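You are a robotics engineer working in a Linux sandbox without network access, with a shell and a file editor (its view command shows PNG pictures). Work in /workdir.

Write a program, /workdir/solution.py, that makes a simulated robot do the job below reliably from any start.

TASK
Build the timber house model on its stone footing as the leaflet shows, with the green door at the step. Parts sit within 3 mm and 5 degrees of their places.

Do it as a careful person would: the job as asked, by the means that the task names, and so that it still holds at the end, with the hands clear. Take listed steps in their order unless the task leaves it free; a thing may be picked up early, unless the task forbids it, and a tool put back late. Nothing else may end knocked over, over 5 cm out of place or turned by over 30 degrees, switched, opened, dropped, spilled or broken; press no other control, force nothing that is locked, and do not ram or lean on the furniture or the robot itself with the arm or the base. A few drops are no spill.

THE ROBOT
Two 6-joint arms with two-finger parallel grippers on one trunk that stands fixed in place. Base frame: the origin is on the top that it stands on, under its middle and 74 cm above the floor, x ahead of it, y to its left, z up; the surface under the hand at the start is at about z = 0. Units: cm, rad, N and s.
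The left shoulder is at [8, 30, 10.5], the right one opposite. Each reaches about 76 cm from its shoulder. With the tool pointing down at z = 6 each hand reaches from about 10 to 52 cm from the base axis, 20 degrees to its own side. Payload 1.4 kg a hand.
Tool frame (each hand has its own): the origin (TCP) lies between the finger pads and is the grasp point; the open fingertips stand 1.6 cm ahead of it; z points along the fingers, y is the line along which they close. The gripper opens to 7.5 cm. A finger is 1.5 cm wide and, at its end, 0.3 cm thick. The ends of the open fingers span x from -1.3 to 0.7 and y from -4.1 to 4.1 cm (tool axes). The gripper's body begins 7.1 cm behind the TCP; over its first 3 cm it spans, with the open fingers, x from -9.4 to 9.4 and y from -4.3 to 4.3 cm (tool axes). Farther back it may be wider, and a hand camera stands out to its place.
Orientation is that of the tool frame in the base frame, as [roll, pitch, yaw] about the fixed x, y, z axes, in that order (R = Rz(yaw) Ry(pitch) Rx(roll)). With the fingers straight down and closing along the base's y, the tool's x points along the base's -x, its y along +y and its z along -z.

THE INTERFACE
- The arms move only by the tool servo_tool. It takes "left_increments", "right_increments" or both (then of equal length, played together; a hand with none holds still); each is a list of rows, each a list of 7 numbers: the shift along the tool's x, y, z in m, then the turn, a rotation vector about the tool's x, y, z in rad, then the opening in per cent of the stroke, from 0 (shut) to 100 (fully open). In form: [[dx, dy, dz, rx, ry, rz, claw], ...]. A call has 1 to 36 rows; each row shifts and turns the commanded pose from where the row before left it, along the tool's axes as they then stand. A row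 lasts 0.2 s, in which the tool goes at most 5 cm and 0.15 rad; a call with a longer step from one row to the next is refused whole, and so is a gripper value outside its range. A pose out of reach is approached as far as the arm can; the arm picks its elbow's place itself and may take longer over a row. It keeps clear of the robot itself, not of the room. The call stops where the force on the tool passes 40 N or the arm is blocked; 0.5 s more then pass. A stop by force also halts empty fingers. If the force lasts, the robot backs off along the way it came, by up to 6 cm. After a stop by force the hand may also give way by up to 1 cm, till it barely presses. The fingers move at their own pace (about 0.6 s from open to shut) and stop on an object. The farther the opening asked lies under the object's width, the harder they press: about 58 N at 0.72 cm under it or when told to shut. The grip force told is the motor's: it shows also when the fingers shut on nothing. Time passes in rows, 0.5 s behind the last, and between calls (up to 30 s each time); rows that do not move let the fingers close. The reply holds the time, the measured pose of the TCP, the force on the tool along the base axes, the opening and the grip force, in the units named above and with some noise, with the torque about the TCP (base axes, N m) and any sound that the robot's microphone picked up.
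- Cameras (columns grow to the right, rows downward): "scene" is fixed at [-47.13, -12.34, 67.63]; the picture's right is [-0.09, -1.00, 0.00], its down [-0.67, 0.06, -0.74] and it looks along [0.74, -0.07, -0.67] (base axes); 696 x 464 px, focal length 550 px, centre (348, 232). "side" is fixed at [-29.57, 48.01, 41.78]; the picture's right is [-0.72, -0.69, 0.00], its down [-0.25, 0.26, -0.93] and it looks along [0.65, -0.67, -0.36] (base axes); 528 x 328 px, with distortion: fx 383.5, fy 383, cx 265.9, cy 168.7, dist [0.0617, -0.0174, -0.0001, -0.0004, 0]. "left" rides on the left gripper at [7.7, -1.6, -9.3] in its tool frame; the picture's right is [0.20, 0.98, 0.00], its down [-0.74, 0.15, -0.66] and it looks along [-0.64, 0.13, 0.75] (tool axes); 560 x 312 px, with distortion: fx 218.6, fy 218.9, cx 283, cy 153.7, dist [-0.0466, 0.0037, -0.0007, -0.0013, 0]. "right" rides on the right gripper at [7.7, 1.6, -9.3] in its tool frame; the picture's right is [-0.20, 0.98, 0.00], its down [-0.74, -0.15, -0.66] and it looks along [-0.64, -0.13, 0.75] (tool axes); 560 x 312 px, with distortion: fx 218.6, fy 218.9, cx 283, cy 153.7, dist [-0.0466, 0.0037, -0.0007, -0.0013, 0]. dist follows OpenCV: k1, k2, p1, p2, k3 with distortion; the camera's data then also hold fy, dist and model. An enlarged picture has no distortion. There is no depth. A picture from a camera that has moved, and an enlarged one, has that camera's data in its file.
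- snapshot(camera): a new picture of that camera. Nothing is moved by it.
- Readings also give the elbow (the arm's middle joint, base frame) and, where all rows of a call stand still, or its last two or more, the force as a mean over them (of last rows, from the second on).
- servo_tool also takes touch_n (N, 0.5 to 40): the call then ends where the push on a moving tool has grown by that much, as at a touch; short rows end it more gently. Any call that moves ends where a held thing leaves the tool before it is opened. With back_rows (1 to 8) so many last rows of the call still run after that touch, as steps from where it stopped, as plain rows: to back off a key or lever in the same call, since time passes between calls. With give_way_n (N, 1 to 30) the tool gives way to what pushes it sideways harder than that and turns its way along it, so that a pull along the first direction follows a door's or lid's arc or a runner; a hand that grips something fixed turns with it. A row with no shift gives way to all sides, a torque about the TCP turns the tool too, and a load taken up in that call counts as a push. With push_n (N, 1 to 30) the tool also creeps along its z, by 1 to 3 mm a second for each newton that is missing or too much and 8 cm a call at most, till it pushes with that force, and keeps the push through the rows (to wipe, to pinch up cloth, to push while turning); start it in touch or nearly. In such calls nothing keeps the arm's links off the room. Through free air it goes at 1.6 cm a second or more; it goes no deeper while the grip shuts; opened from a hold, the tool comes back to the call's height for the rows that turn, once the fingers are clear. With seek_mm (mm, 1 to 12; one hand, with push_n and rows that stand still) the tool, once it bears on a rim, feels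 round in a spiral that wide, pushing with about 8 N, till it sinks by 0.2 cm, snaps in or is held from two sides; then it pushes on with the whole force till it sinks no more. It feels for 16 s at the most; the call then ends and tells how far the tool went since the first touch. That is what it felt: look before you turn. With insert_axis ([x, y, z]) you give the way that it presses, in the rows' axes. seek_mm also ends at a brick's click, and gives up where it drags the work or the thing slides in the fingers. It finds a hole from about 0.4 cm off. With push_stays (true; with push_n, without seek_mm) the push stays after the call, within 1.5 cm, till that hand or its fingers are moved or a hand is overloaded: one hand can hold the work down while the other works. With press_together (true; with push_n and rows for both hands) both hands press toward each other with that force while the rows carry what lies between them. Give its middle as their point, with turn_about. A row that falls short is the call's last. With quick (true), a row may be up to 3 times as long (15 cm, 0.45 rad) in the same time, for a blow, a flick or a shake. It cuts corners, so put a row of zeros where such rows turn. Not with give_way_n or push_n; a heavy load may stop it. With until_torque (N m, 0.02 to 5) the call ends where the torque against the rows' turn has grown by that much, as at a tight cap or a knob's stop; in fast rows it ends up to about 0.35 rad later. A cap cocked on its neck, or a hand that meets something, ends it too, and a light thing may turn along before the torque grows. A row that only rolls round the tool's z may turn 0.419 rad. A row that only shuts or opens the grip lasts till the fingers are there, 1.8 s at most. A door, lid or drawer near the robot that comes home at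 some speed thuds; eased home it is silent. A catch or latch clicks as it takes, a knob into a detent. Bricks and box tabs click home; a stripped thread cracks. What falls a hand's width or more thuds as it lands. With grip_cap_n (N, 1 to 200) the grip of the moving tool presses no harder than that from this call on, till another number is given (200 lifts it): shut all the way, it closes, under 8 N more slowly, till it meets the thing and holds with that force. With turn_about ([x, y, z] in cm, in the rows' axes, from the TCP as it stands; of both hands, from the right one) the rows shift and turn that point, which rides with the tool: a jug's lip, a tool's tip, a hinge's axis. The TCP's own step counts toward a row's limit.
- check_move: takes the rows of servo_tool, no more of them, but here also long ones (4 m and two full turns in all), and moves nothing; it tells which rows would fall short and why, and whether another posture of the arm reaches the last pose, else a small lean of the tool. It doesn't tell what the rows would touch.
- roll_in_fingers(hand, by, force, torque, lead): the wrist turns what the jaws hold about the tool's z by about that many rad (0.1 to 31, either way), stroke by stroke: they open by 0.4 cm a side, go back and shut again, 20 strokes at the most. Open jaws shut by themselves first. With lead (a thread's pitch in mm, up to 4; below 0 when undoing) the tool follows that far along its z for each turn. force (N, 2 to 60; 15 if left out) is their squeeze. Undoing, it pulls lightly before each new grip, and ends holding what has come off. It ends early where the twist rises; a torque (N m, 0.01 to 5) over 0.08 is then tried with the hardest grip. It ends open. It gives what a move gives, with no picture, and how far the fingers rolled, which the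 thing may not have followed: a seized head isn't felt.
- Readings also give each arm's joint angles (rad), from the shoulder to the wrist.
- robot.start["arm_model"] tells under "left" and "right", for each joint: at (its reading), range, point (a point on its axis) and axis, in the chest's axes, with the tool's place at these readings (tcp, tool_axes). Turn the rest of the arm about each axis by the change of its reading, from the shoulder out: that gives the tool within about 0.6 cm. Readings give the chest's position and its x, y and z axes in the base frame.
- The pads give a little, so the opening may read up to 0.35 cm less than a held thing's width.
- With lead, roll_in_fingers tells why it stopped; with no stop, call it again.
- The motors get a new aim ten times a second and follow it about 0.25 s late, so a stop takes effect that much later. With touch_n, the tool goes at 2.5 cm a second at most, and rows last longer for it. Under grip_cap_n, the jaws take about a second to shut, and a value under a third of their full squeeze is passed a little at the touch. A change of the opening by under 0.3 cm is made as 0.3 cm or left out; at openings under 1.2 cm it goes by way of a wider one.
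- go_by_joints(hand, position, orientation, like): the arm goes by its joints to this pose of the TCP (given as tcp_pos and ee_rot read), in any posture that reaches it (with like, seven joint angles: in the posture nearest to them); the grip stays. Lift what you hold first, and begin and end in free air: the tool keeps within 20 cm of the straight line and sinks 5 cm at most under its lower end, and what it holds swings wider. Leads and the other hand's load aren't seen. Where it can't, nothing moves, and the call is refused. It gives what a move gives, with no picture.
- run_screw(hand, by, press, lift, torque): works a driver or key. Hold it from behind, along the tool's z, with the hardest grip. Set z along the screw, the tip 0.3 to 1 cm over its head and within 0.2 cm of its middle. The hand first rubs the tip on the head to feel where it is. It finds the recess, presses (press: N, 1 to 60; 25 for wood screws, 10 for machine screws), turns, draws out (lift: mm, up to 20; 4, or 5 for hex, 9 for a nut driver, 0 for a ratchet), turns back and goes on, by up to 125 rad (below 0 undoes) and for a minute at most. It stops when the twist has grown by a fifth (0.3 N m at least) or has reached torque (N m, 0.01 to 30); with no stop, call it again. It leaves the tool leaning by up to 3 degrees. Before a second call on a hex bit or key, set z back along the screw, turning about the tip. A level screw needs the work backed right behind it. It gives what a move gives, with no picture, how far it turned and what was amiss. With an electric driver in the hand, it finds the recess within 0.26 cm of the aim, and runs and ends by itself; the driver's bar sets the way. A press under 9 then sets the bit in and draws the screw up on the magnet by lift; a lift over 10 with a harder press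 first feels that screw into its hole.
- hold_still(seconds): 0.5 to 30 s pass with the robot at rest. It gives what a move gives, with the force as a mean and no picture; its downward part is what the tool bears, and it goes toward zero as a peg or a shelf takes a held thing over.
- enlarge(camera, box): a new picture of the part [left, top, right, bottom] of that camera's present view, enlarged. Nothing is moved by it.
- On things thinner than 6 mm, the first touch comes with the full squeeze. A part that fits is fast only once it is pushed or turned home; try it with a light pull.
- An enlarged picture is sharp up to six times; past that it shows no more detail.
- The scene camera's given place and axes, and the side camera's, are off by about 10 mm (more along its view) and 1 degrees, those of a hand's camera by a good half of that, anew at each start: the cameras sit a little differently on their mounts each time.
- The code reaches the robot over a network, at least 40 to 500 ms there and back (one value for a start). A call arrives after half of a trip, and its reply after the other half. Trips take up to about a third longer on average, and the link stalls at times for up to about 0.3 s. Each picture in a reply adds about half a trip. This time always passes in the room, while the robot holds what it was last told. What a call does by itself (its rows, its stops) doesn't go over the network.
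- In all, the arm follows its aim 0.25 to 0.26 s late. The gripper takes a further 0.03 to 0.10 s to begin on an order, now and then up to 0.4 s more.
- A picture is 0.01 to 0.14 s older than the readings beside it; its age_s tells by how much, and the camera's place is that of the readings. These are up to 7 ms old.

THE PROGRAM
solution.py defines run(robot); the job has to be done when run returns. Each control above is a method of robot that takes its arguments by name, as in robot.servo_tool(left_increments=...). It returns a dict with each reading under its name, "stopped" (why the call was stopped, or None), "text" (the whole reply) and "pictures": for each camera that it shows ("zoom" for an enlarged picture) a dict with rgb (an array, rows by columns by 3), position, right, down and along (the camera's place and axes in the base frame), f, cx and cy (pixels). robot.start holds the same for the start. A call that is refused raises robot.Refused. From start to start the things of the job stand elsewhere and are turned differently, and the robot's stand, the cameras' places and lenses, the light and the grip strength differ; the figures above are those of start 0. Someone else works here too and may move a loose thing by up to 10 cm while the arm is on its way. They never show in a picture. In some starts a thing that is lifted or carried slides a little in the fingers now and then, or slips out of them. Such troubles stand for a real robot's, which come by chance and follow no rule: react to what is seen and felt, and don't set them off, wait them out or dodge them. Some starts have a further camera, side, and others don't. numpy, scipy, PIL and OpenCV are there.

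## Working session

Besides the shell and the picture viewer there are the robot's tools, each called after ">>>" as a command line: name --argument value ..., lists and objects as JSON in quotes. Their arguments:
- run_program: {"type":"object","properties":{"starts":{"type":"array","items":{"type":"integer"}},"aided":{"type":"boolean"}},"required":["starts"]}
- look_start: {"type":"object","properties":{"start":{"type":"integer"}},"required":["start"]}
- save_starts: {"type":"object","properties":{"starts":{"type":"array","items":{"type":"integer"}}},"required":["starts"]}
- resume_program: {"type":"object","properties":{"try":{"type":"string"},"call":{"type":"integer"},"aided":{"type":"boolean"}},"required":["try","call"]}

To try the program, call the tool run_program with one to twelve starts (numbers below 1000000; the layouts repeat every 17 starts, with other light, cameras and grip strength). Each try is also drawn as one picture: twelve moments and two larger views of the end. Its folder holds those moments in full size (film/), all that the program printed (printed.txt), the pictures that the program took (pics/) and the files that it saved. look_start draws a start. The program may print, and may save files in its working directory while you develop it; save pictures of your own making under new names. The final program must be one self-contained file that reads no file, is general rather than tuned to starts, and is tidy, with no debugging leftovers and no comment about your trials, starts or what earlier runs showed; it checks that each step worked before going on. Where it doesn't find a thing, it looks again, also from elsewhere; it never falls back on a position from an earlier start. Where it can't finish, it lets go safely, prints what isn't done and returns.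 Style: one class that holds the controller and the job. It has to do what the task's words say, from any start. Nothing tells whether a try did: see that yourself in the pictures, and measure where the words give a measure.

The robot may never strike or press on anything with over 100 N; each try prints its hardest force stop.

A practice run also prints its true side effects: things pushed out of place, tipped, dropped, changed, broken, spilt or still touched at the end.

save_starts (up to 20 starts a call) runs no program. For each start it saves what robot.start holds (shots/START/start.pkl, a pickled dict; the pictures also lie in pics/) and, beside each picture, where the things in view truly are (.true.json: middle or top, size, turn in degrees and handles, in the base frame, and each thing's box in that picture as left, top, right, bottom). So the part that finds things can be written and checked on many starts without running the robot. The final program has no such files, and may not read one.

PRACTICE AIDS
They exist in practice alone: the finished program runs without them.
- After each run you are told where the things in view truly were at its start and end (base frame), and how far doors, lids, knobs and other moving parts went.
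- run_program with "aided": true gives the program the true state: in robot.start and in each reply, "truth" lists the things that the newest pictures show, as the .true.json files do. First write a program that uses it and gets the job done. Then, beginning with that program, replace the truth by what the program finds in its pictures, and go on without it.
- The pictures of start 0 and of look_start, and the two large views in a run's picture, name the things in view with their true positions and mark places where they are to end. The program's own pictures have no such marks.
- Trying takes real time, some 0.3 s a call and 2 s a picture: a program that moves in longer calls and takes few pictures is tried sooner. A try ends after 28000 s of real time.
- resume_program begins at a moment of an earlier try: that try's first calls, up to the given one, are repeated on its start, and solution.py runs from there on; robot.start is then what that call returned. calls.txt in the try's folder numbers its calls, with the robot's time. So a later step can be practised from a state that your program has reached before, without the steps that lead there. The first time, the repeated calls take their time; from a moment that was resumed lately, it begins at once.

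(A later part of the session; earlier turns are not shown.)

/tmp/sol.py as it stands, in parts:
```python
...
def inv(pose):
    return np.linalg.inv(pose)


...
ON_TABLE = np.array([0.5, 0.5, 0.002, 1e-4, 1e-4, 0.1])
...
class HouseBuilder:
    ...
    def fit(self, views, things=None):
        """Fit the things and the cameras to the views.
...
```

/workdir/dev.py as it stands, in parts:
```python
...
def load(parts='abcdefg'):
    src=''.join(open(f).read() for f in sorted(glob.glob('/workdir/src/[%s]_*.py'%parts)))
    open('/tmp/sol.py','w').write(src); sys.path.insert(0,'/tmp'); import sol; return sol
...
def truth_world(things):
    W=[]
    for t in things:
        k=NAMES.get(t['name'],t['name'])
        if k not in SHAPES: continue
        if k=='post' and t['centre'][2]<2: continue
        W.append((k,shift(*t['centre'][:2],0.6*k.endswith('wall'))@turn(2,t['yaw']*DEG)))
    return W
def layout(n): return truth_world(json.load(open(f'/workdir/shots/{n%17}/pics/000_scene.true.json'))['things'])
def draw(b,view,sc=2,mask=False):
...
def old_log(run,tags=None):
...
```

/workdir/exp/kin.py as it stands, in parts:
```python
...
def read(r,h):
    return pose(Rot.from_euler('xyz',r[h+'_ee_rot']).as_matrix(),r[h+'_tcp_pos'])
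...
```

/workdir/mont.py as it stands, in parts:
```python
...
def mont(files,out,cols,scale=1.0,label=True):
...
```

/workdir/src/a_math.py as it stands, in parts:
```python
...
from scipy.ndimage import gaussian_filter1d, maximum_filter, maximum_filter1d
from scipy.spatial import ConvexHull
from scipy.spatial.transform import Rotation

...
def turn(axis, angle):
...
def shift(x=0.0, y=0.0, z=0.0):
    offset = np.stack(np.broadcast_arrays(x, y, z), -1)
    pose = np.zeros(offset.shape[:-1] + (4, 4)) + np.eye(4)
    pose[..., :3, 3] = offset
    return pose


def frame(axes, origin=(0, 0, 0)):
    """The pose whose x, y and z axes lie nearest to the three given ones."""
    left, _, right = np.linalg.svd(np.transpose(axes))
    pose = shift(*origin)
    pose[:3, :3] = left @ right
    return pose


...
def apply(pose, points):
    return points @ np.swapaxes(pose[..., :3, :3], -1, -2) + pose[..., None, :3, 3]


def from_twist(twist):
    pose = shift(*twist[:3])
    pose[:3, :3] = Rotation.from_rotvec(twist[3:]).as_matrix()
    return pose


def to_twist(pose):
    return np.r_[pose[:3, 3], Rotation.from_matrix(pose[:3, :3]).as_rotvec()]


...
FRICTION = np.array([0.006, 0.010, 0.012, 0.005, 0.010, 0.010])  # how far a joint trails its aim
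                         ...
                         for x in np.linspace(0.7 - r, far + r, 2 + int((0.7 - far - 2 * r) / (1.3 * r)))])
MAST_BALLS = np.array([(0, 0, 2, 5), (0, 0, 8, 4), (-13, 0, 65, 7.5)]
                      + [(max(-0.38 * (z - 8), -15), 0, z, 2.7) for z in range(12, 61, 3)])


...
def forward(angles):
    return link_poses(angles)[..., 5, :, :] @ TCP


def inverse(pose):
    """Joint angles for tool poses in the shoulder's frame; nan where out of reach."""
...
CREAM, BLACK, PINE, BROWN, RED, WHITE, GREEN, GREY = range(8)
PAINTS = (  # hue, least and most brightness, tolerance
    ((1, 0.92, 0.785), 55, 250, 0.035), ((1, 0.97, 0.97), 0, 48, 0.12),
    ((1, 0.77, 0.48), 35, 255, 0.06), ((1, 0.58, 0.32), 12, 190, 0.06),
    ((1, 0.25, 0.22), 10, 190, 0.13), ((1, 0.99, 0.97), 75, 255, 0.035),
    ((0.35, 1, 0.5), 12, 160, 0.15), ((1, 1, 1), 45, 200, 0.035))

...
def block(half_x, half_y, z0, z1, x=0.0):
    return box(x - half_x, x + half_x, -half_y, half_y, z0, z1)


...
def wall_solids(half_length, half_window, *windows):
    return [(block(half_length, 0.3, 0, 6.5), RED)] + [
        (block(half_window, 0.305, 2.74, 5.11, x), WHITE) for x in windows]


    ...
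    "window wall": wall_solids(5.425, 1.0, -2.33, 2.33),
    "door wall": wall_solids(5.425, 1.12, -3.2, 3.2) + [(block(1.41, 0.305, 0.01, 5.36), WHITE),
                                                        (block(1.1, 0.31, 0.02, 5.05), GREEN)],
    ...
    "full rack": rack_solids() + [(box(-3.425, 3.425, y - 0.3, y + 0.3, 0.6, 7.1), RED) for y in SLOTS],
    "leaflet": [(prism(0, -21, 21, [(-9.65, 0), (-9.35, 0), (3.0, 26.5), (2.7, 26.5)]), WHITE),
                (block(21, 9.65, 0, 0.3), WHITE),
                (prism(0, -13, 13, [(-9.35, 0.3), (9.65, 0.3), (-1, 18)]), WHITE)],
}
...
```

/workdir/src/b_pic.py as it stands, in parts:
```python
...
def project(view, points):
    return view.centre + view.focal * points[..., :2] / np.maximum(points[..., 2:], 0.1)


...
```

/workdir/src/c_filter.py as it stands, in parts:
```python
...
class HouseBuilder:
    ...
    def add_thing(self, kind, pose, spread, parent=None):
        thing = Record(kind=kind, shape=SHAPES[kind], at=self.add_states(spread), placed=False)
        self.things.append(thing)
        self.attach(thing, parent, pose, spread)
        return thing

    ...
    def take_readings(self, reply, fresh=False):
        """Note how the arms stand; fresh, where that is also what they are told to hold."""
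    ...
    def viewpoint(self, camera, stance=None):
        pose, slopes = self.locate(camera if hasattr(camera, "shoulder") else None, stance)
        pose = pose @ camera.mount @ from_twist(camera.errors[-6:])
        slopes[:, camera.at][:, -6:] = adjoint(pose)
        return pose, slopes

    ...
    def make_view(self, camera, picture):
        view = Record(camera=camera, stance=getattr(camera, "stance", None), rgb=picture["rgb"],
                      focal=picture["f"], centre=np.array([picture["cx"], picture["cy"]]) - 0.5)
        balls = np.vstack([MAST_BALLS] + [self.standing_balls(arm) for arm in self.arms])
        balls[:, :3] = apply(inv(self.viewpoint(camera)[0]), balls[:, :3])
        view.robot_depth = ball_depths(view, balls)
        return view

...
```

View /workdir/v/a.png

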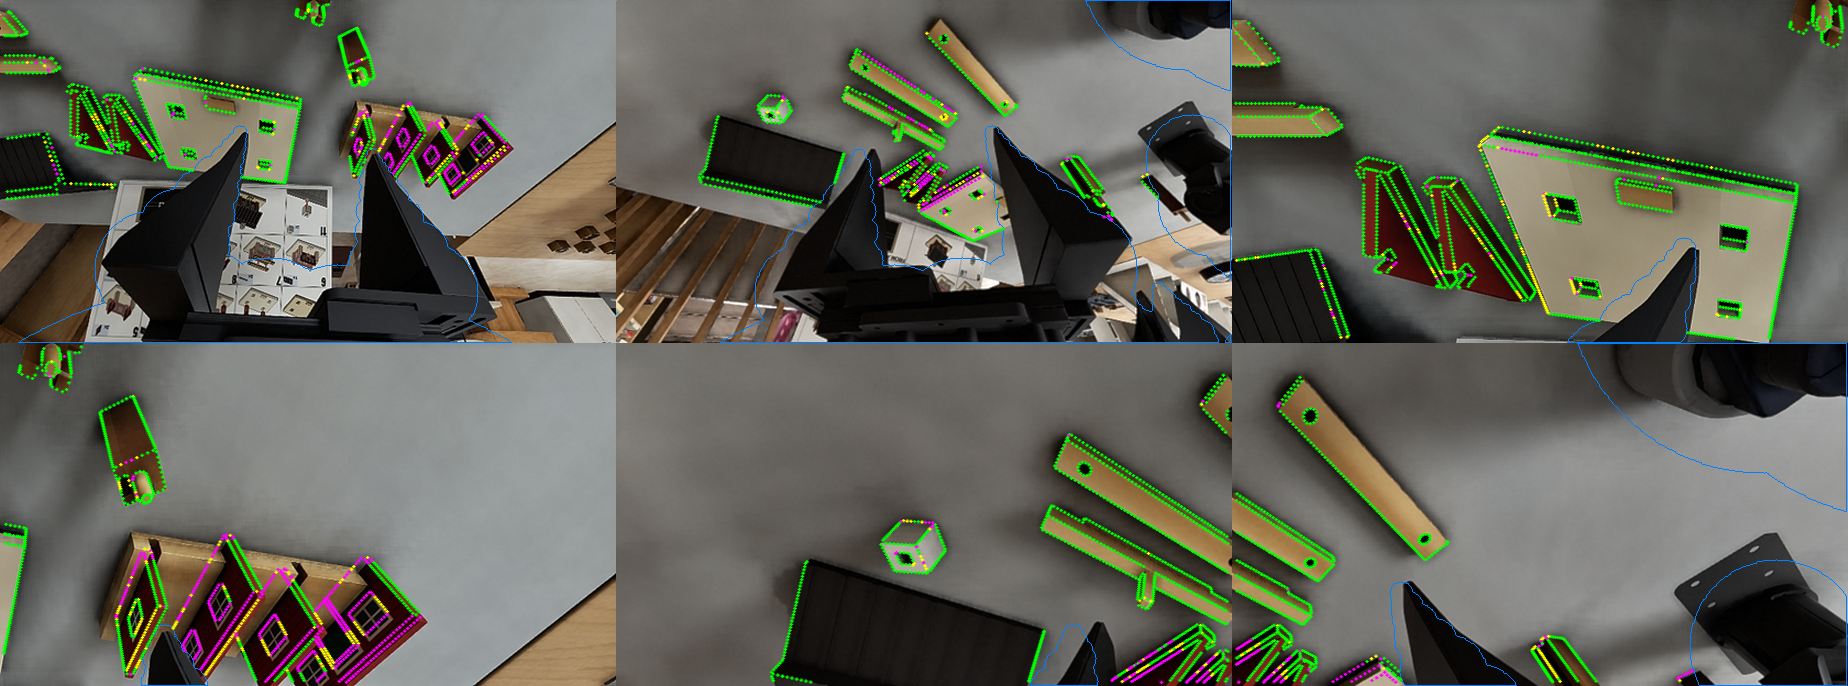

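```bash
cd /workdir && python3 - <<'E'
s=open('src/a_math.py').read()
s=s.replace("((0.35, 1, 0.5), 12, 160, 0.15), ((1, 1, 1), 45, 200, 0.035))","((0.35, 1, 0.5), 12, 160, 0.15), ((1, 1, 1), 28, 255, 0.04))")
s=s.replace("2.74, 5.11, x), WHITE)","2.74, 5.11, x), GREY)").replace("0.01, 5.36), WHITE)","0.01, 5.36), GREY)")
open('src/a_math.py','w').write(s)
s=open('dev.py').read()
s=s.replace("    return W\ndef layout","    w=[T for k,T in W if k.endswith('wall')]\n    if len(w)==4: W.append(('rack',shift(*np.mean([T[:2,3] for T in w],0))@frame(w[0][:3,:3].T)))\n    return W\ndef layout")
open('dev.py','w').write(s)
E
cat > /tmp/t.py <<'E'
import sys; sys.path.insert(0,'/workdir')
from dev import *
ims=[]
for first in ['rfar10','rfar50','rnear120']:
    b,V,n=old_log('010_start28',lambda e:e['cam']=='right')
    for k,T in layout(n): b.add_thing(k,T,ON_TABLE*[.1,.1,1,1,1,.1])
    v=[v for v in V if v.tag==first][0]
    b.fit([v]); print(v.tag,' '.join('%s %.0f/%.2f'%(t.kind[:3],t.shown,t.match) for t in b.things if t.shown>2))
    ims.append(draw(b,v,1.6,True))
    print(b.arms[1].errors.reshape(6,6)[[0,4,5]]*[[57.3],[1],[1]])
mont(ims,'v/a.png',2)
E
python3 /tmp/t.py
```

```text
rfar10 foo 40/0.73 pla 18/0.95 gab 18/0.61 gab 17/0.69 rid 18/0.96 roo 22/0.99 chi 10/0.93
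[[-1.14 -0.68 -0.01  1.16 -1.31  1.  ]
 [ 0.18 -0.62  0.03  0.    0.   -0.  ]
 [-0.12  0.1  -0.14  0.   -0.    0.  ]]
rfar50 foo 31/0.68 pos 15/0.97 pos 4/0.41 pos 2/1.00 pla 13/0.98 pla 18/0.89 gab 13/0.56 gab 15/0.64 rid 17/0.96 roo 19/1.00 chi 12/0.91
[[-0.86 -0.87  0.26  1.16 -0.03  1.09]
 [ 0.09 -0.38  0.01  0.    0.   -0.  ]
 [-0.07  0.   -0.17  0.   -0.    0.  ]]
rnear120 foo 43/0.86 pos 12/0.88 pos 4/0.87 pos 6/0.60 win 3/0.46 end 7/0.89 doo 4/0.42 pla 17/0.87 pla 13/0.98 gab 6/0.83 gab 4/0.99 rid 9/0.99 rac 10/0.45
[[-0.75 -0.57  0.56  1.92  0.28  1.46]
 [ 0.22 -0.19  0.01 -0.   -0.   -0.  ]
 [-0.03 -0.01 -0.24  0.   -0.    0.  ]]
```

View /workdir/v/a.png

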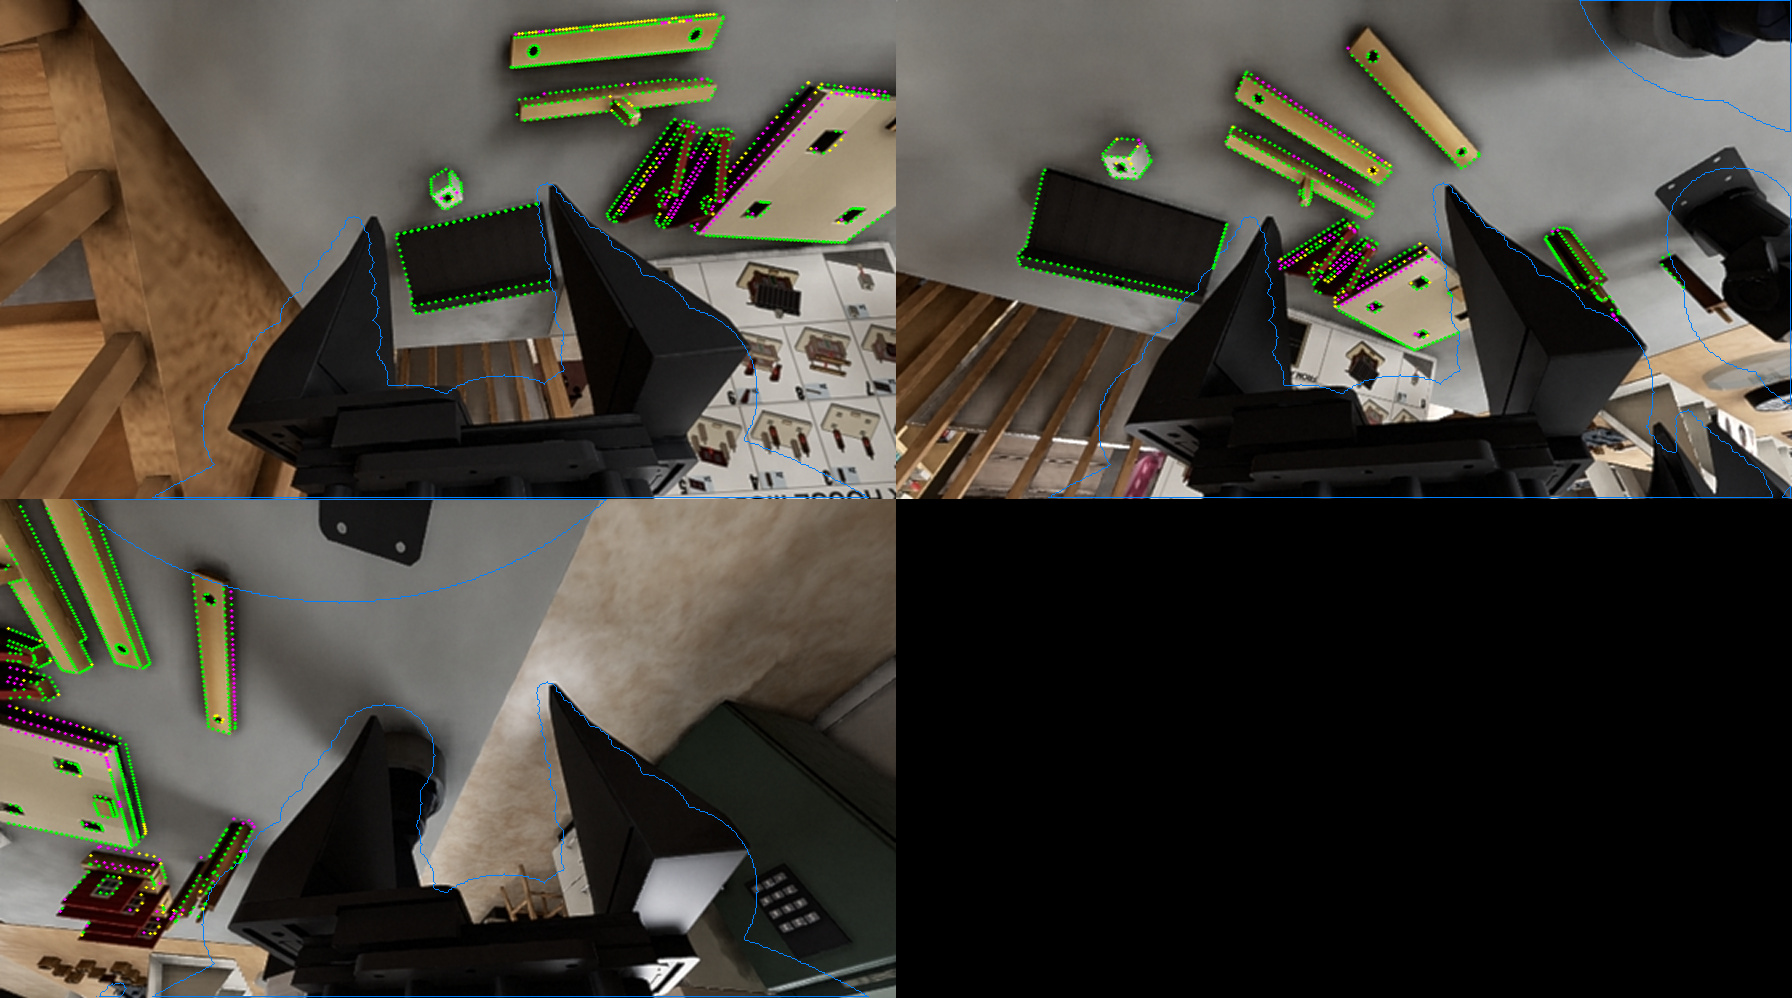

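```bash
cd /workdir && sed -i 's/((1, 0.92, 0.785), 55, 250, 0.035)/((1, 0.92, 0.785), 18, 250, 0.035)/; s/((1, 0.77, 0.48), 35, 255, 0.06), ((1, 0.58, 0.32), 12, 190, 0.06)/((1, 0.77, 0.48), 18, 255, 0.06), ((1, 0.58, 0.32), 6, 190, 0.06)/; s/((1, 0.25, 0.22), 10, 190, 0.13)/((1, 0.25, 0.22), 6, 190, 0.13)/' src/a_math.py && cat > /tmp/t.py <<'E'
import sys; sys.path.insert(0,'/workdir')
from dev import *
b,V,n=old_log('010_start31')
for k,T in layout(n):
    if k!='leaflet': b.add_thing(k,T,ON_TABLE*[.1,.1,1,1,1,.1])
for v in sorted(V,key=lambda v:(v.tag[1:] not in('far10','far50'),v.focal>250)): b.fit([v])
L=b.add_thing('leaflet',dict(layout(n))['leaflet'],ON_TABLE)
ims=[draw(b,v,1.6) for v in V if v.focal<250 and v.tag in('lfar10','lfar50','rfar50','rfar10','lnear65','lnear10')]
mont(ims,'v/a.png',2)
E
python3 /tmp/t.py
```

```text
(no output)
```

View /workdir/v/a.png

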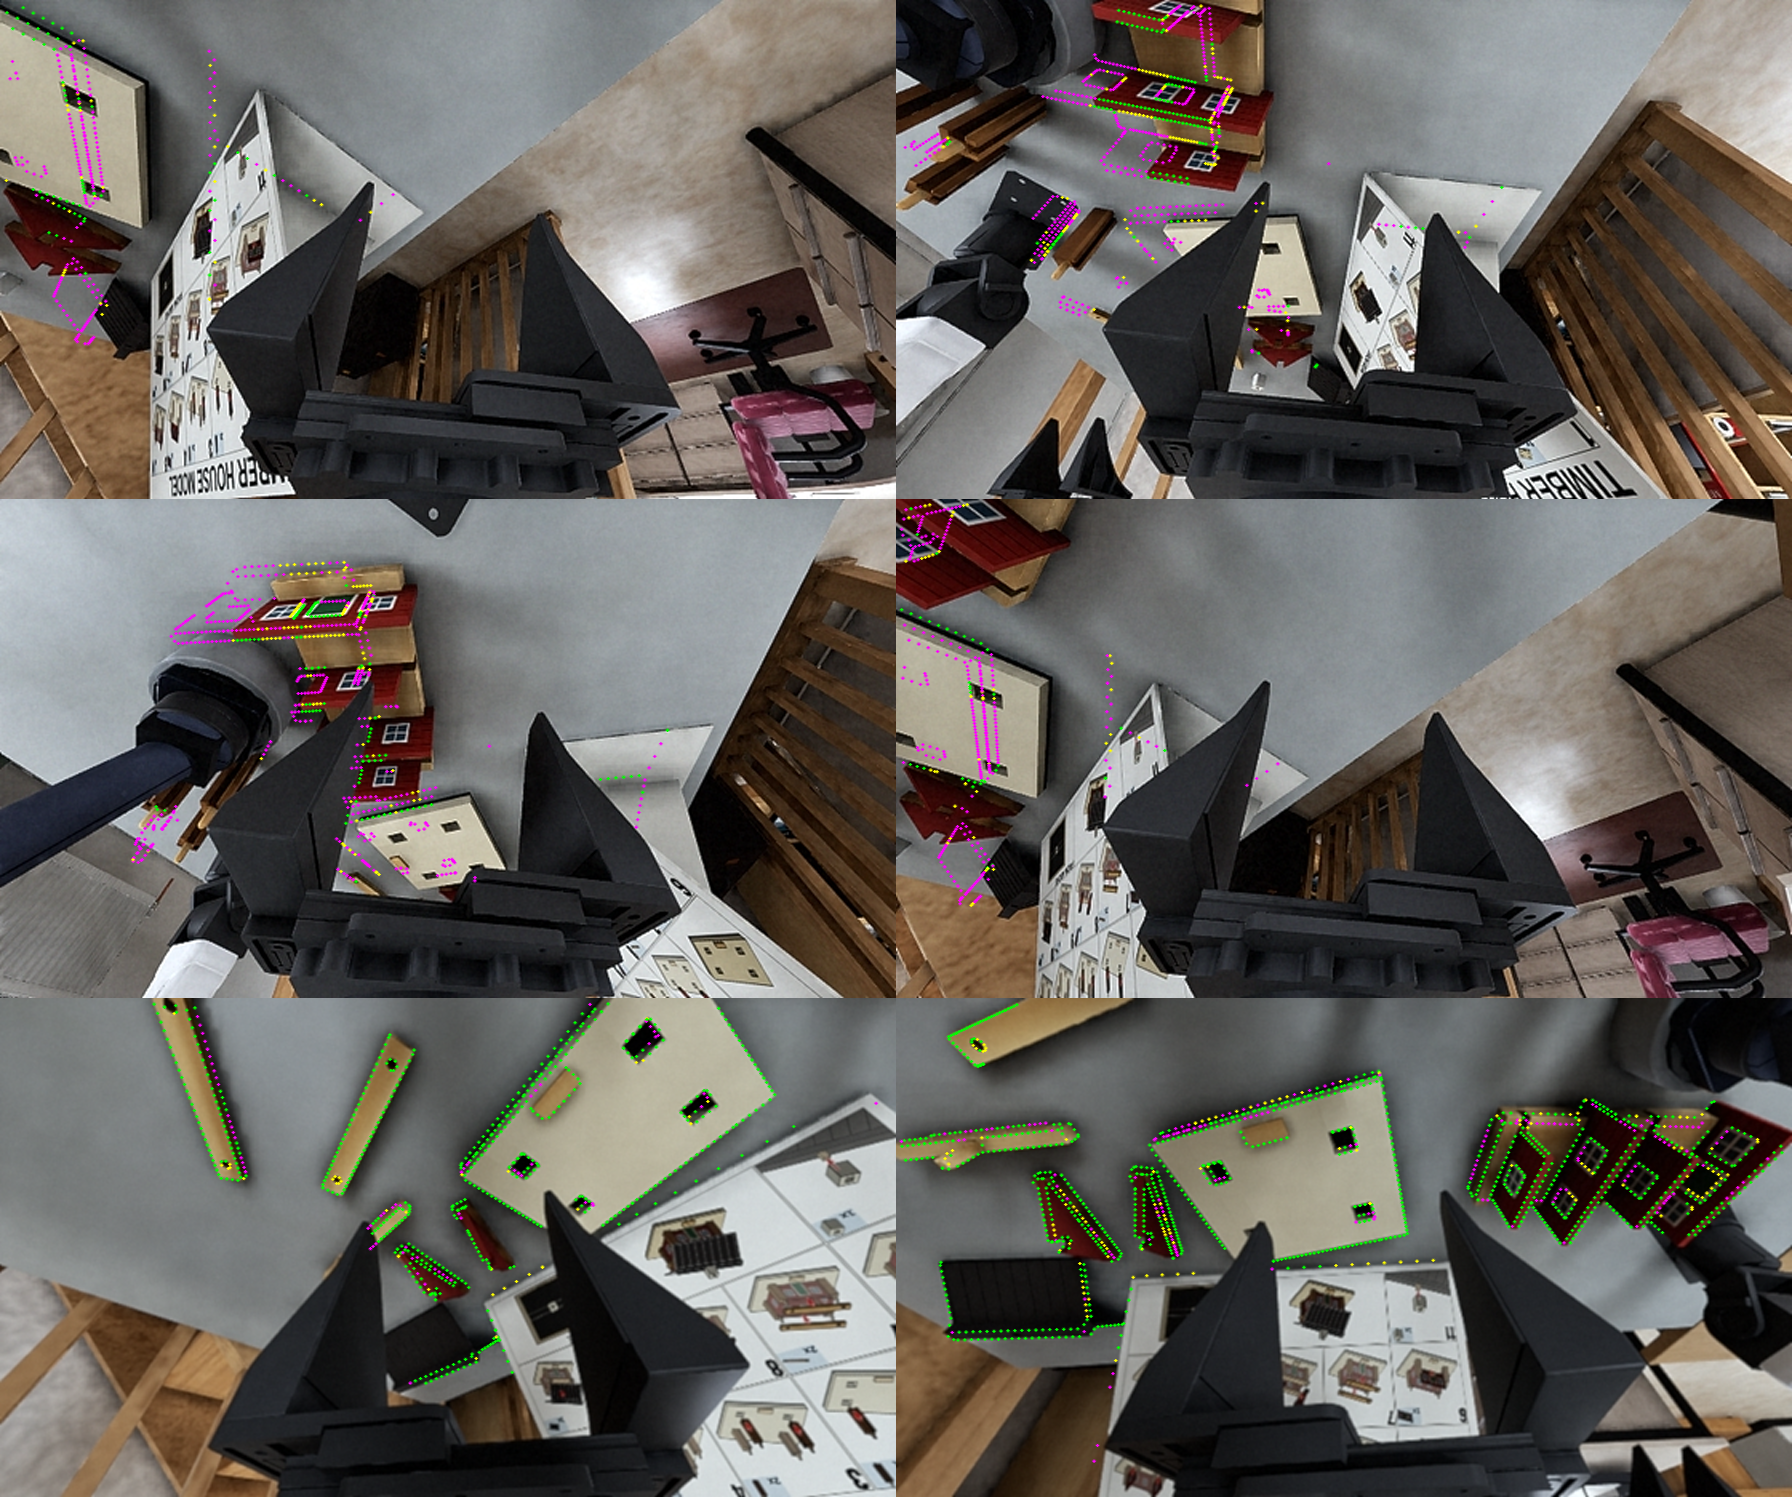

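```bash
cd /workdir && cat > /tmp/t.py <<'E'
import sys; sys.path.insert(0,'/workdir')
from dev import *
ims=[]
for n in (14,31,48):
    st=pickle.load(open(f'shots/{n}/start.pkl','rb')); b=HouseBuilder(Record(start=st))
    for k,T in layout(n):
        if k!='leaflet': b.add_thing(k,T,ON_TABLE*[.1,.1,1,1,1,.1])
    L=dict(layout(n))['leaflet']
    for c in ('scene','side'):
        v=b.make_view(b.cameras[c],st['pictures'][c]); b.fit([v]); im=draw(b,v,2); C=inv(b.viewpoint(v.camera)[0])@L
        for y,col in ((3,(255,0,0)),(6,(0,0,255)),(9,(0,200,255))):
            U=project(v,apply(C,np.array([(-21,-9.65,0),(21,-9.65,0),(21,y,26.5),(-21,y,26.5)]))); cv2.polylines(im,[(U*2+.5).astype(np.int32)],True,col,1)
        U=project(v,apply(C,block(21,9.65,0,0)[[0,2,6,4]])); cv2.polylines(im,[(U*2+.5).astype(np.int32)],True,(255,255,0),1)
        u=(project(v,apply(C,np.array([[0,0,10.]])))[0]*2).astype(int).clip([300,250],np.array(im.shape[1::-1])-[300,250]); ims.append(im[u[1]-250:u[1]+250,u[0]-300:u[0]+300])
mont(ims,'v/a.png',3)
E
python3 /tmp/t.py
```

```text
(no output)
```

View /workdir/v/a.png

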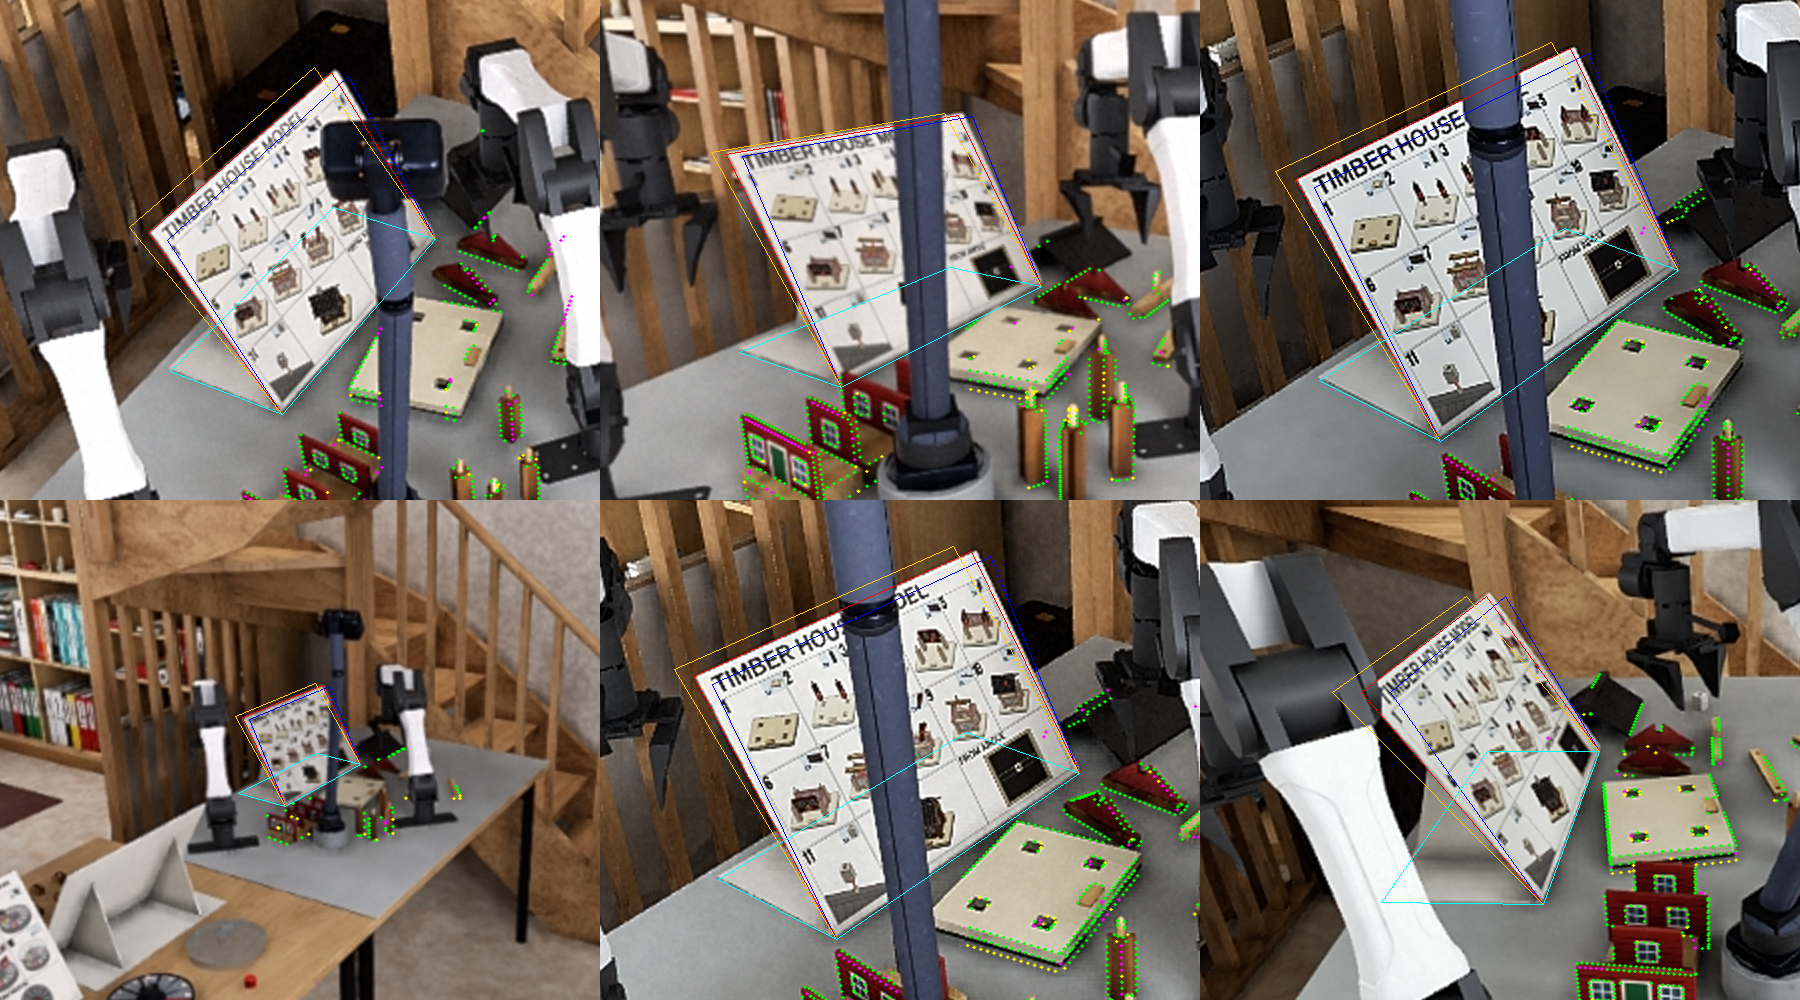

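```bash
cd /workdir && python3 - <<'E'
s=open('src/a_math.py').read()
s=s.replace("(3.0, 26.5), (2.7, 26.5)","(5.95, 26.5), (5.65, 26.5)").replace("(-9.35, 0.3), (9.65, 0.3), (-1, 18)","(-9.2, 0.3), (9.65, 0.3), (1, 18)")
s=s.replace('''MAST_BALLS = np.array([(0, 0, 2, 5), (0, 0, 8, 4), (-13, 0, 65, 7.5)]
                      + [(max(-0.38 * (z - 8), -15), 0, z, 2.7) for z in range(12, 61, 3)])
''','''STAND_BALLS = np.array([(0, 0, 2, 5), (0, 0, 8, 4), (-13, 0, 65, 7.5)]  # the mast and the arms' feet
                       + [(max(-0.38 * (z - 8), -15), 0, z, 2.7) for z in range(12, 61, 3)]
                       + [(x, y0 + y, -0.8, 2.3) for x in (4, 8) for y0 in (-30, 30) for y in (-8.5, -6, 6, 8.5)])
''')
s=s.replace("from scipy.spatial import ConvexHull\n","from scipy.sparse.csgraph import dijkstra\nfrom scipy.spatial import ConvexHull\nfrom scipy.spatial.distance import cdist\n")
open('src/a_math.py','w').write(s)
s=open('src/c_filter.py').read()
s=s.replace("MAST_BALLS","STAND_BALLS")
open('src/c_filter.py','w').write(s)
E
cat > exp/e7.py <<'E'

    def send(self, arm, aims, **k):
        P=forward(np.vstack([arm.aim,aims])); rows=[[*(t[:3]/100),*t[3:],arm.claw] for t in map(to_twist,inv(P[:-1])@P[1:])]
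        for i in range(0,len(rows),36): r=self.robot.servo_tool(**{arm.name+'_increments':np.array(rows[i:i+36]).tolist()},**k)
        arm.aim=np.array(aims[-1]); self.take_readings(r)
        if r['stopped']: print(r['stopped'])
        return r
    def ramp(self,arm,*qs,step=0.1):
        A=[arm.aim,*qs]; return np.vstack([np.linspace(a,b,int(np.abs(b-a).sum()/step)+2)[1:] for a,b in zip(A,A[1:])])

def run(robot):
    import pickle
    b=HouseBuilder(robot); rng=np.random.default_rng(1); log=[]
    for arm,pan in zip(b.arms,(-.5,.6)):
        T0=forward(np.array([0,-.15,1.7,1.48,0,0])); b.send(arm,inverse(np.array([forward(arm.aim)@from_twist(to_twist(inv(forward(arm.aim))@T0)*u) for u in np.linspace(0,1,10)[1:]])))
        T=turn(2,pan)@shift(27 if pan<0 else 42,0,9)@turn(1,np.pi-.45)@turn(2,.4); q0=inverse(T)
        b.send(arm,b.ramp(arm,q0))
        band=FRICTION.copy()
        for trial in range(8):
            G=shift(*rng.normal(size=3)*.2)@T@from_twist(np.r_[0,0,0,rng.normal(size=3)*.01]); q=inverse(G)
            for it in range(3):
                d=q-arm.stance.read; aim=np.where(np.abs(d)>.0006,q+np.sign(d)*band,arm.aim)
                b.send(arm,[aim,aim]); log.append((arm.name,'A',trial,it,q,arm.aim,arm.stance.read))
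        way=np.sign(inverse(shift(0,0,-1)@T)-q0+1e-6); lag=band*way
        for trial in range(12):
            G=shift(*rng.normal(size=3)*.2)@T@from_twist(np.r_[0,0,0,rng.normal(size=3)*.01]); q=inverse(G); aim=q+lag
            b.send(arm,[aim-way*.04,aim-way*.04,aim-way*.04,aim-way*.02,aim-way*.01,aim-way*.004,aim,aim]); lag=arm.aim-arm.stance.read
            log.append((arm.name,'B',trial,0,q,arm.aim,arm.stance.read))
        for k in range(1,13):
            q=inverse(shift(0,0,-.25*k)@G); b.send(arm,[(arm.aim+q+lag)/2,q+lag,q+lag]); log.append((arm.name,'C',k,0,q,arm.aim,arm.stance.read))
        for j in range(6):
            base=arm.aim.copy()
            for k in [*range(1,5),*range(3,-9,-1)]:
                aim=base.copy(); aim[j]+=way[j]*k*(.002 if k>0 else .004); b.send(arm,[aim,aim]); log.append((arm.name,'D',j,k,aim,arm.aim,arm.stance.read))
            b.send(arm,[base,base])
        b.send(arm,b.ramp(arm,np.array([0,-.15,1.7,1.48,0,0])))
    pickle.dump(log,open('log.pkl','wb'))
E
cat src/[abc]_*.py exp/e7.py > solution.py
```

```text
(no output)
```

>>> run_program --starts '[18,21]'

```text
start 18: the program ran to its end; ended at 411 s after 306 calls; force stops 0; side effects: none; picture: runs/011_start18/film.png
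truly, at the start (base frame, cm): stone footing middle [39.0, 16.9, 1.3], turned -84.0 degrees; corner post middle [19.9, 22.0, 4.9], turned -87.0 degrees; corner post middle [16.4, 36.2, 4.9], turned -14.0 degrees; corner post middle [23.6, 40.5, 4.9], turned -120.0 degrees; corner post middle [28.9, 56.3, 4.9], turned 4.0 degrees; window wall middle [35.9, 37.7, 3.9], turned -25.0 degrees; end wall middle [33.6, 32.7, 3.9], turned -25.0 degrees; end wall middle [38.2, 42.7, 3.9], turned -25.0 degrees; door wall middle [40.6, 47.7, 3.9], turned -25.0 degrees; wall plate middle [13.9, 3.0, 0.5], turned -104.0 degrees; wall plate middle [21.9, -12.1, 0.5], turned -90.0 degrees; gable middle [37.8, 0.1, 2.3], turned -90.0 degrees; gable middle [37.3, -6.6, 2.3], turned -115.0 degrees; ridge beam middle [29.5, -8.0, 2.6], turned -90.0 degrees; roof middle [44.4, -20.6, 3.2], turned -88.0 degrees; chimney middle [26.6, -24.2, 1.5], turned -78.0 degrees
truly, at the end (base frame, cm): stone footing middle [39.0, 16.9, 1.3], turned -84.0 degrees; corner post middle [19.9, 22.0, 4.9], turned -87.0 degrees; corner post middle [16.4, 36.2, 4.9], turned -14.0 degrees; corner post middle [23.6, 40.5, 4.9], turned -120.0 degrees; corner post middle [28.9, 56.3, 4.9], turned 4.0 degrees; window wall middle [35.9, 37.7, 3.9], turned -25.0 degrees; end wall middle [33.6, 32.7, 3.9], turned -25.0 degrees; end wall middle [38.2, 42.7, 3.9], turned -25.0 degrees; door wall middle [40.6, 47.7, 3.9], turned -25.0 degrees; wall plate middle [13.9, 3.0, 0.5], turned -104.0 degrees; wall plate middle [21.9, -12.1, 0.5], turned -90.0 degrees; gable middle [37.8, 0.1, 2.3], turned -90.0 degrees; gable middle [37.3, -6.6, 2.3], turned -115.0 degrees; ridge beam middle [29.5, -8.0, 2.6], turned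 -90.0 degrees; roof middle [44.4, -20.6, 3.2], turned -88.0 degrees; chimney middle [26.6, -24.2, 1.5], turned -78.0 degrees

start 21: the program ran to its end; ended at 380 s after 306 calls; force stops 0; side effects: none; picture: runs/011_start21/film.png
truly, at the start (base frame, cm): stone footing middle [37.5, 13.5, 1.3], turned -88.0 degrees; corner post middle [24.6, 28.9, 4.9], turned -124.0 degrees; corner post middle [17.3, 37.4, 4.9], turned 30.0 degrees; corner post middle [16.5, 42.1, 4.9], turned -61.0 degrees; corner post middle [13.7, 48.5, 4.9], turned 32.0 degrees; window wall middle [36.3, 41.1, 3.9], turned -1.0 degrees; end wall middle [36.2, 35.6, 3.9], turned -1.0 degrees; end wall middle [36.4, 46.6, 3.9], turned -1.0 degrees; door wall middle [36.5, 52.1, 3.9], turned -1.0 degrees; wall plate middle [16.8, -9.1, 0.5], turned -54.0 degrees; wall plate middle [26.4, -9.8, 0.5], turned -90.0 degrees; gable middle [39.3, 0.2, 2.3], turned -89.0 degrees; gable middle [42.5, -10.4, 2.3], turned -87.0 degrees; ridge beam middle [32.3, -10.8, 2.6], turned -74.0 degrees; roof middle [48.1, -23.8, 3.2], turned -77.0 degrees; chimney middle [17.7, -21.9, 1.5], turned -89.0 degrees
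truly, at the end (base frame, cm): stone footing middle [37.5, 13.5, 1.3], turned -88.0 degrees; corner post middle [24.6, 28.9, 4.9], turned -124.0 degrees; corner post middle [17.3, 37.4, 4.9], turned 30.0 degrees; corner post middle [16.5, 42.1, 4.9], turned -61.0 degrees; corner post middle [13.7, 48.5, 4.9], turned 32.0 degrees; window wall middle [36.3, 41.1, 3.9], turned -1.0 degrees; end wall middle [36.2, 35.6, 3.9], turned -1.0 degrees; end wall middle [36.4, 46.6, 3.9], turned -1.0 degrees; door wall middle [36.5, 52.1, 3.9], turned -1.0 degrees; wall plate middle [16.8, -9.1, 0.5], turned -54.0 degrees; wall plate middle [26.4, -9.8, 0.5], turned -90.0 degrees; gable middle [39.3, 0.2, 2.3], turned -89.0 degrees; gable middle [42.5, -10.4, 2.3], turned -87.0 degrees; ridge beam middle [32.3, -10.8, 2.6], turned -74.0 degrees; roof middle [48.1, -23.8, 3.2], turned -77.0 degrees; chimney middle [17.7, -21.9, 1.5], turned -89.0 degrees
```

```bash
cd /workdir && cat > /tmp/t.py <<'E'
import sys; sys.path.insert(0,'/workdir')
from dev import *
np.set_printoptions(precision=1)
for run in ('011_start18','011_start21'):
  L=pickle.load(open(f'runs/{run}/log.pkl','rb'))
  for h in('left','right'):
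    def err(R): return np.array([(forward(r[6])-forward(r[4]))[:3,3]*10 for r in R])
    for it in range(3):
        R=[r for r in L if r[:2]==(h,'A') and r[3]==it]; print(run,h,'A',it,'mm rms',np.sqrt((err(R)**2).mean(0)),'mrad',np.sqrt(np.mean([(r[6]-r[4])**2 for r in R],0))*1e3)
    R=[r for r in L if r[:2]==(h,'B')]; print('  B mm',np.sqrt((err(R[1:])**2).mean(0)),'lag',np.mean([r[5]-r[6] for r in R],0)*1e3,np.std([r[5]-r[6] for r in R],0)*1e3)
    R=[r for r in L if r[:2]==(h,'C')]; print('  C',err(R)[::2].T.round(1).tolist())
    if run.endswith('18'):
      for j in range(6):
        R=[r for r in L if r[:3]==(h,'D',j)]; print('  D',j,np.array([r[5][j]-r[6][j] for r in R])*1e3)
E
python3 /tmp/t.py
```

```text
011_start18 left A 0 mm rms [0.8 0.7 0.8] mrad [3.2 4.7 4.8 3.3 3.9 6.3]
011_start18 left A 1 mm rms [1.2 1.1 1.1] mrad [2.9 4.  5.4 2.9 6.2 6.7]
011_start18 left A 2 mm rms [0.7 1.2 1.4] mrad [2.4 5.2 4.7 3.2 5.6 7. ]
  B mm [0.5 0.6 0.5] lag [ 4.9 -7.   6.9 -9.   7.5  3.4] [1.8 2.7 2.6 1.9 2.6 3.2]
  C [[0.7, 0.2, 0.3, -0.0, 0.5, 0.3], [-0.2, -0.1, -0.2, -0.1, -0.3, -0.1], [0.5, 0.2, 0.4, 0.1, 0.3, 0.6]]
  D 0 [ 2.5  4.2  5.8  3.1  2.4  0.1 -0.7 -0.1 -4.  -4.5 -3.5 -2.2 -0.  -5.  -3.8 -1.4]
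  D 1 [-4.8 -4.7 -6.6 -5.9 -3.7 -1.3  1.7  0.9  6.6  3.9  7.9  8.1  5.7  8.8  9.7  4.8]
  D 2 [ 2.3  4.3  6.9  6.2  3.2  1.3 -0.7 -2.  -4.  -4.  -3.7 -8.9 -8.1 -6.7 -9.7 -7.5]
  D 3 [ -5.4  -7.   -9.  -11.   -9.   -6.6  -4.7  -1.8   3.6  -2.8   1.2   1.5   0.9   4.8   4.9   1.2]
  D 4 [ -0.8   1.    3.    5.    2.9   0.9  -1.1  -3.   -3.1  -6.9  -7.4  -9.1 -12.9  -0.8  -5.4  -8.4]
  D 5 [ 4.2  6.2  6.1  8.1  6.1  4.1  2.3  0.3 -0.3 -6.7 -0.7 -4.7 -1.4 -1.1 -2.4  2.3]
011_start18 right A 0 mm rms [0.9 0.8 2.8] mrad [1.9 4.9 5.  4.9 5.2 4.9]
011_start18 right A 1 mm rms [2.  1.1 3. ] mrad [3.7 1.5 9.6 3.7 6.1 5.3]
011_start18 right A 2 mm rms [1.4 1.  2.2] mrad [2.5 1.9 8.2 4.8 6.9 8.1]
  B mm [0.6 0.6 0.5] lag [  2.5 -18.6  14.2 -11.2   4.7   2.1] [2.  3.6 5.  4.6 2.5 2.6]
  C [[-0.6, -0.2, -0.2, -0.7, -0.3, 0.0], [0.2, 0.7, 0.6, 0.3, 0.9, 1.3], [0.3, 1.2, 0.9, 0.2, 1.5, 1.3]]
  D 0 [ 2.6  2.9  1.9  2.3  0.6 -0.5 -2.  -2.3 -4.8 -5.2 -7.7 -5.4 -4.5 -5.7 -3.6 -4.1]
  D 1 [-17.8 -19.6 -16.3 -18.6 -15.3 -13.4 -11.4  -9.6  -5.    0.9   1.8   3.4   6.8  10.3   6.6  10.7]
  D 2 [11.5 13.9 13.5 15.7 13.2 13.   9.2  7.2  4.4 12.6  5.3  2.6 -1.8  7.7  3.9 10. ]
  D 3 [ -5.2  -7.2  -9.6 -12.1 -10.   -8.1  -6.1  -4.4  -7.3  -6.4  -2.3  -0.2  -5.9  -2.3   2.   -3. ]
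  D 4 [  0.9  -3.3  -1.3   0.7  -1.4  -3.9  -3.7  -5.7  -6.6  -9.4  -5.2  -9.2  -6.5  -9.9  -8.8 -10.8]
  D 5 [ -0.7   1.3   3.3  -0.8  -2.7  -4.7   2.9   0.9  -3.1  -6.9  -4.3  -8.3  -6.  -10.   -6.6  -3.4]
011_start21 left A 0 mm rms [1.  0.4 0.8] mrad [4.5 5.8 5.8 4.4 6.6 5.2]
011_start21 left A 1 mm rms [0.9 1.3 1.1] mrad [4.  3.3 4.1 3.8 5.6 4.3]
011_start21 left A 2 mm rms [0.9 1.  1.7] mrad [3.3 5.1 4.7 2.7 6.5 4.1]
  B mm [0.7 1.2 0.8] lag [  3.2 -10.2  11.  -12.1   5.    4.7] [3.8 3.2 3.9 3.7 3.5 3.5]
  C [[-0.6, 1.0, 0.7, 1.1, 1.2, 0.9], [1.1, 1.7, 1.7, 1.4, 1.0, 1.0], [-1.0, 0.7, 1.1, 0.6, 0.0, -0.4]]
011_start21 right A 0 mm rms [1.2 1.  2.3] mrad [2.7 4.7 9.  6.  5.2 5.8]
011_start21 right A 1 mm rms [1.1 1.2 1.7] mrad [2.8 4.4 8.8 6.8 6.2 5. ]
011_start21 right A 2 mm rms [1.5 1.  1.7] mrad [1.9 3.3 5.9 3.9 5.9 5.4]
  B mm [0.9 0.7 1.2] lag [  2.1 -17.4   9.4  -8.3   3.6   5.4] [1.5 3.6 5.8 4.2 2.2 2. ]
  C [[-0.2, -0.2, -0.5, -0.9, -0.9, -0.4], [0.5, 1.3, 1.1, 1.1, 1.2, 1.4], [2.2, 0.3, 1.9, 0.3, 1.1, 0.0]]
```

```bash
cd /workdir && python3 - <<'E'
s=open('exp/e7.py').read()
s=s[:s.index("        band=FRICTION")]+'''        way=np.sign(inverse(shift(0,0,-1)@T)-q0+1e-6); aim=q0
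        def rec(tag,k): log.append((arm.name,tag,k,0,q0,arm.aim,arm.stance.read))
        for k in range(10):
            b.send(arm,[aim-way*u for u in(.04,.04,.04,.02,.01,.004,0,0)]); rec('same',k)
        for k in range(5): b.send(arm,[aim,aim]); rec('still',k)
        for k in range(10):
            b.send(arm,[aim-way*u for u in(.04,.04,.04,0)]); rec('fast',k)
        for k in range(10):
            b.send(arm,[aim-way*u for u in(.04,.04,*np.linspace(.03,0,16))]); rec('slow',k)
        for k in range(10):
            aim=q0+rng.normal(size=6)*.005
            b.send(arm,[aim-way*u for u in[*(np.linspace(.03,0.004,12)*(-1)**np.arange(12)),0]]); rec('dither',k)
        aim=q0; b.send(arm,[aim-way*u for u in(.04,.04,.04,.02,.01,.004,0,0)])
        for k in range(30):
            b.send(arm,[aim+way*k*.001]); rec('ramp',k)
        b.send(arm,b.ramp(arm,np.array([0,-.15,1.7,1.48,0,0])))
    pickle.dump(log,open('log.pkl','wb'))
'''
open('exp/e8.py','w').write(s)
E
cat src/[abc]_*.py exp/e8.py > solution.py
```

```text
(no output)
```

>>> run_program --starts '[21]'

```text
start 21: the program ran to its end; ended at 318 s after 158 calls; force stops 0; side effects: none; picture: runs/012_start21/film.png
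truly, at the start (base frame, cm): stone footing middle [37.5, 13.5, 1.3], turned -88.0 degrees; corner post middle [24.6, 28.9, 4.9], turned -124.0 degrees; corner post middle [17.3, 37.4, 4.9], turned 30.0 degrees; corner post middle [16.5, 42.1, 4.9], turned -61.0 degrees; corner post middle [13.7, 48.5, 4.9], turned 32.0 degrees; window wall middle [36.3, 41.1, 3.9], turned -1.0 degrees; end wall middle [36.2, 35.6, 3.9], turned -1.0 degrees; end wall middle [36.4, 46.6, 3.9], turned -1.0 degrees; door wall middle [36.5, 52.1, 3.9], turned -1.0 degrees; wall plate middle [16.8, -9.1, 0.5], turned -54.0 degrees; wall plate middle [26.4, -9.8, 0.5], turned -90.0 degrees; gable middle [39.3, 0.2, 2.3], turned -89.0 degrees; gable middle [42.5, -10.4, 2.3], turned -87.0 degrees; ridge beam middle [32.3, -10.8, 2.6], turned -74.0 degrees; roof middle [48.1, -23.8, 3.2], turned -77.0 degrees; chimney middle [17.7, -21.9, 1.5], turned -89.0 degrees
truly, at the end (base frame, cm): stone footing middle [37.5, 13.5, 1.3], turned -88.0 degrees; corner post middle [24.6, 28.9, 4.9], turned -124.0 degrees; corner post middle [17.3, 37.4, 4.9], turned 30.0 degrees; corner post middle [16.5, 42.1, 4.9], turned -61.0 degrees; corner post middle [13.7, 48.5, 4.9], turned 32.0 degrees; window wall middle [36.3, 41.1, 3.9], turned -1.0 degrees; end wall middle [36.2, 35.6, 3.9], turned -1.0 degrees; end wall middle [36.4, 46.6, 3.9], turned -1.0 degrees; door wall middle [36.5, 52.1, 3.9], turned -1.0 degrees; wall plate middle [16.8, -9.1, 0.5], turned -54.0 degrees; wall plate middle [26.4, -9.8, 0.5], turned -90.0 degrees; gable middle [39.3, 0.2, 2.3], turned -89.0 degrees; gable middle [42.5, -10.4, 2.3], turned -87.0 degrees; ridge beam middle [32.3, -10.8, 2.6], turned -74.0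 degrees; roof middle [48.1, -23.8, 3.2], turned -77.0 degrees; chimney middle [17.7, -21.9, 1.5], turned -89.0 degrees
```

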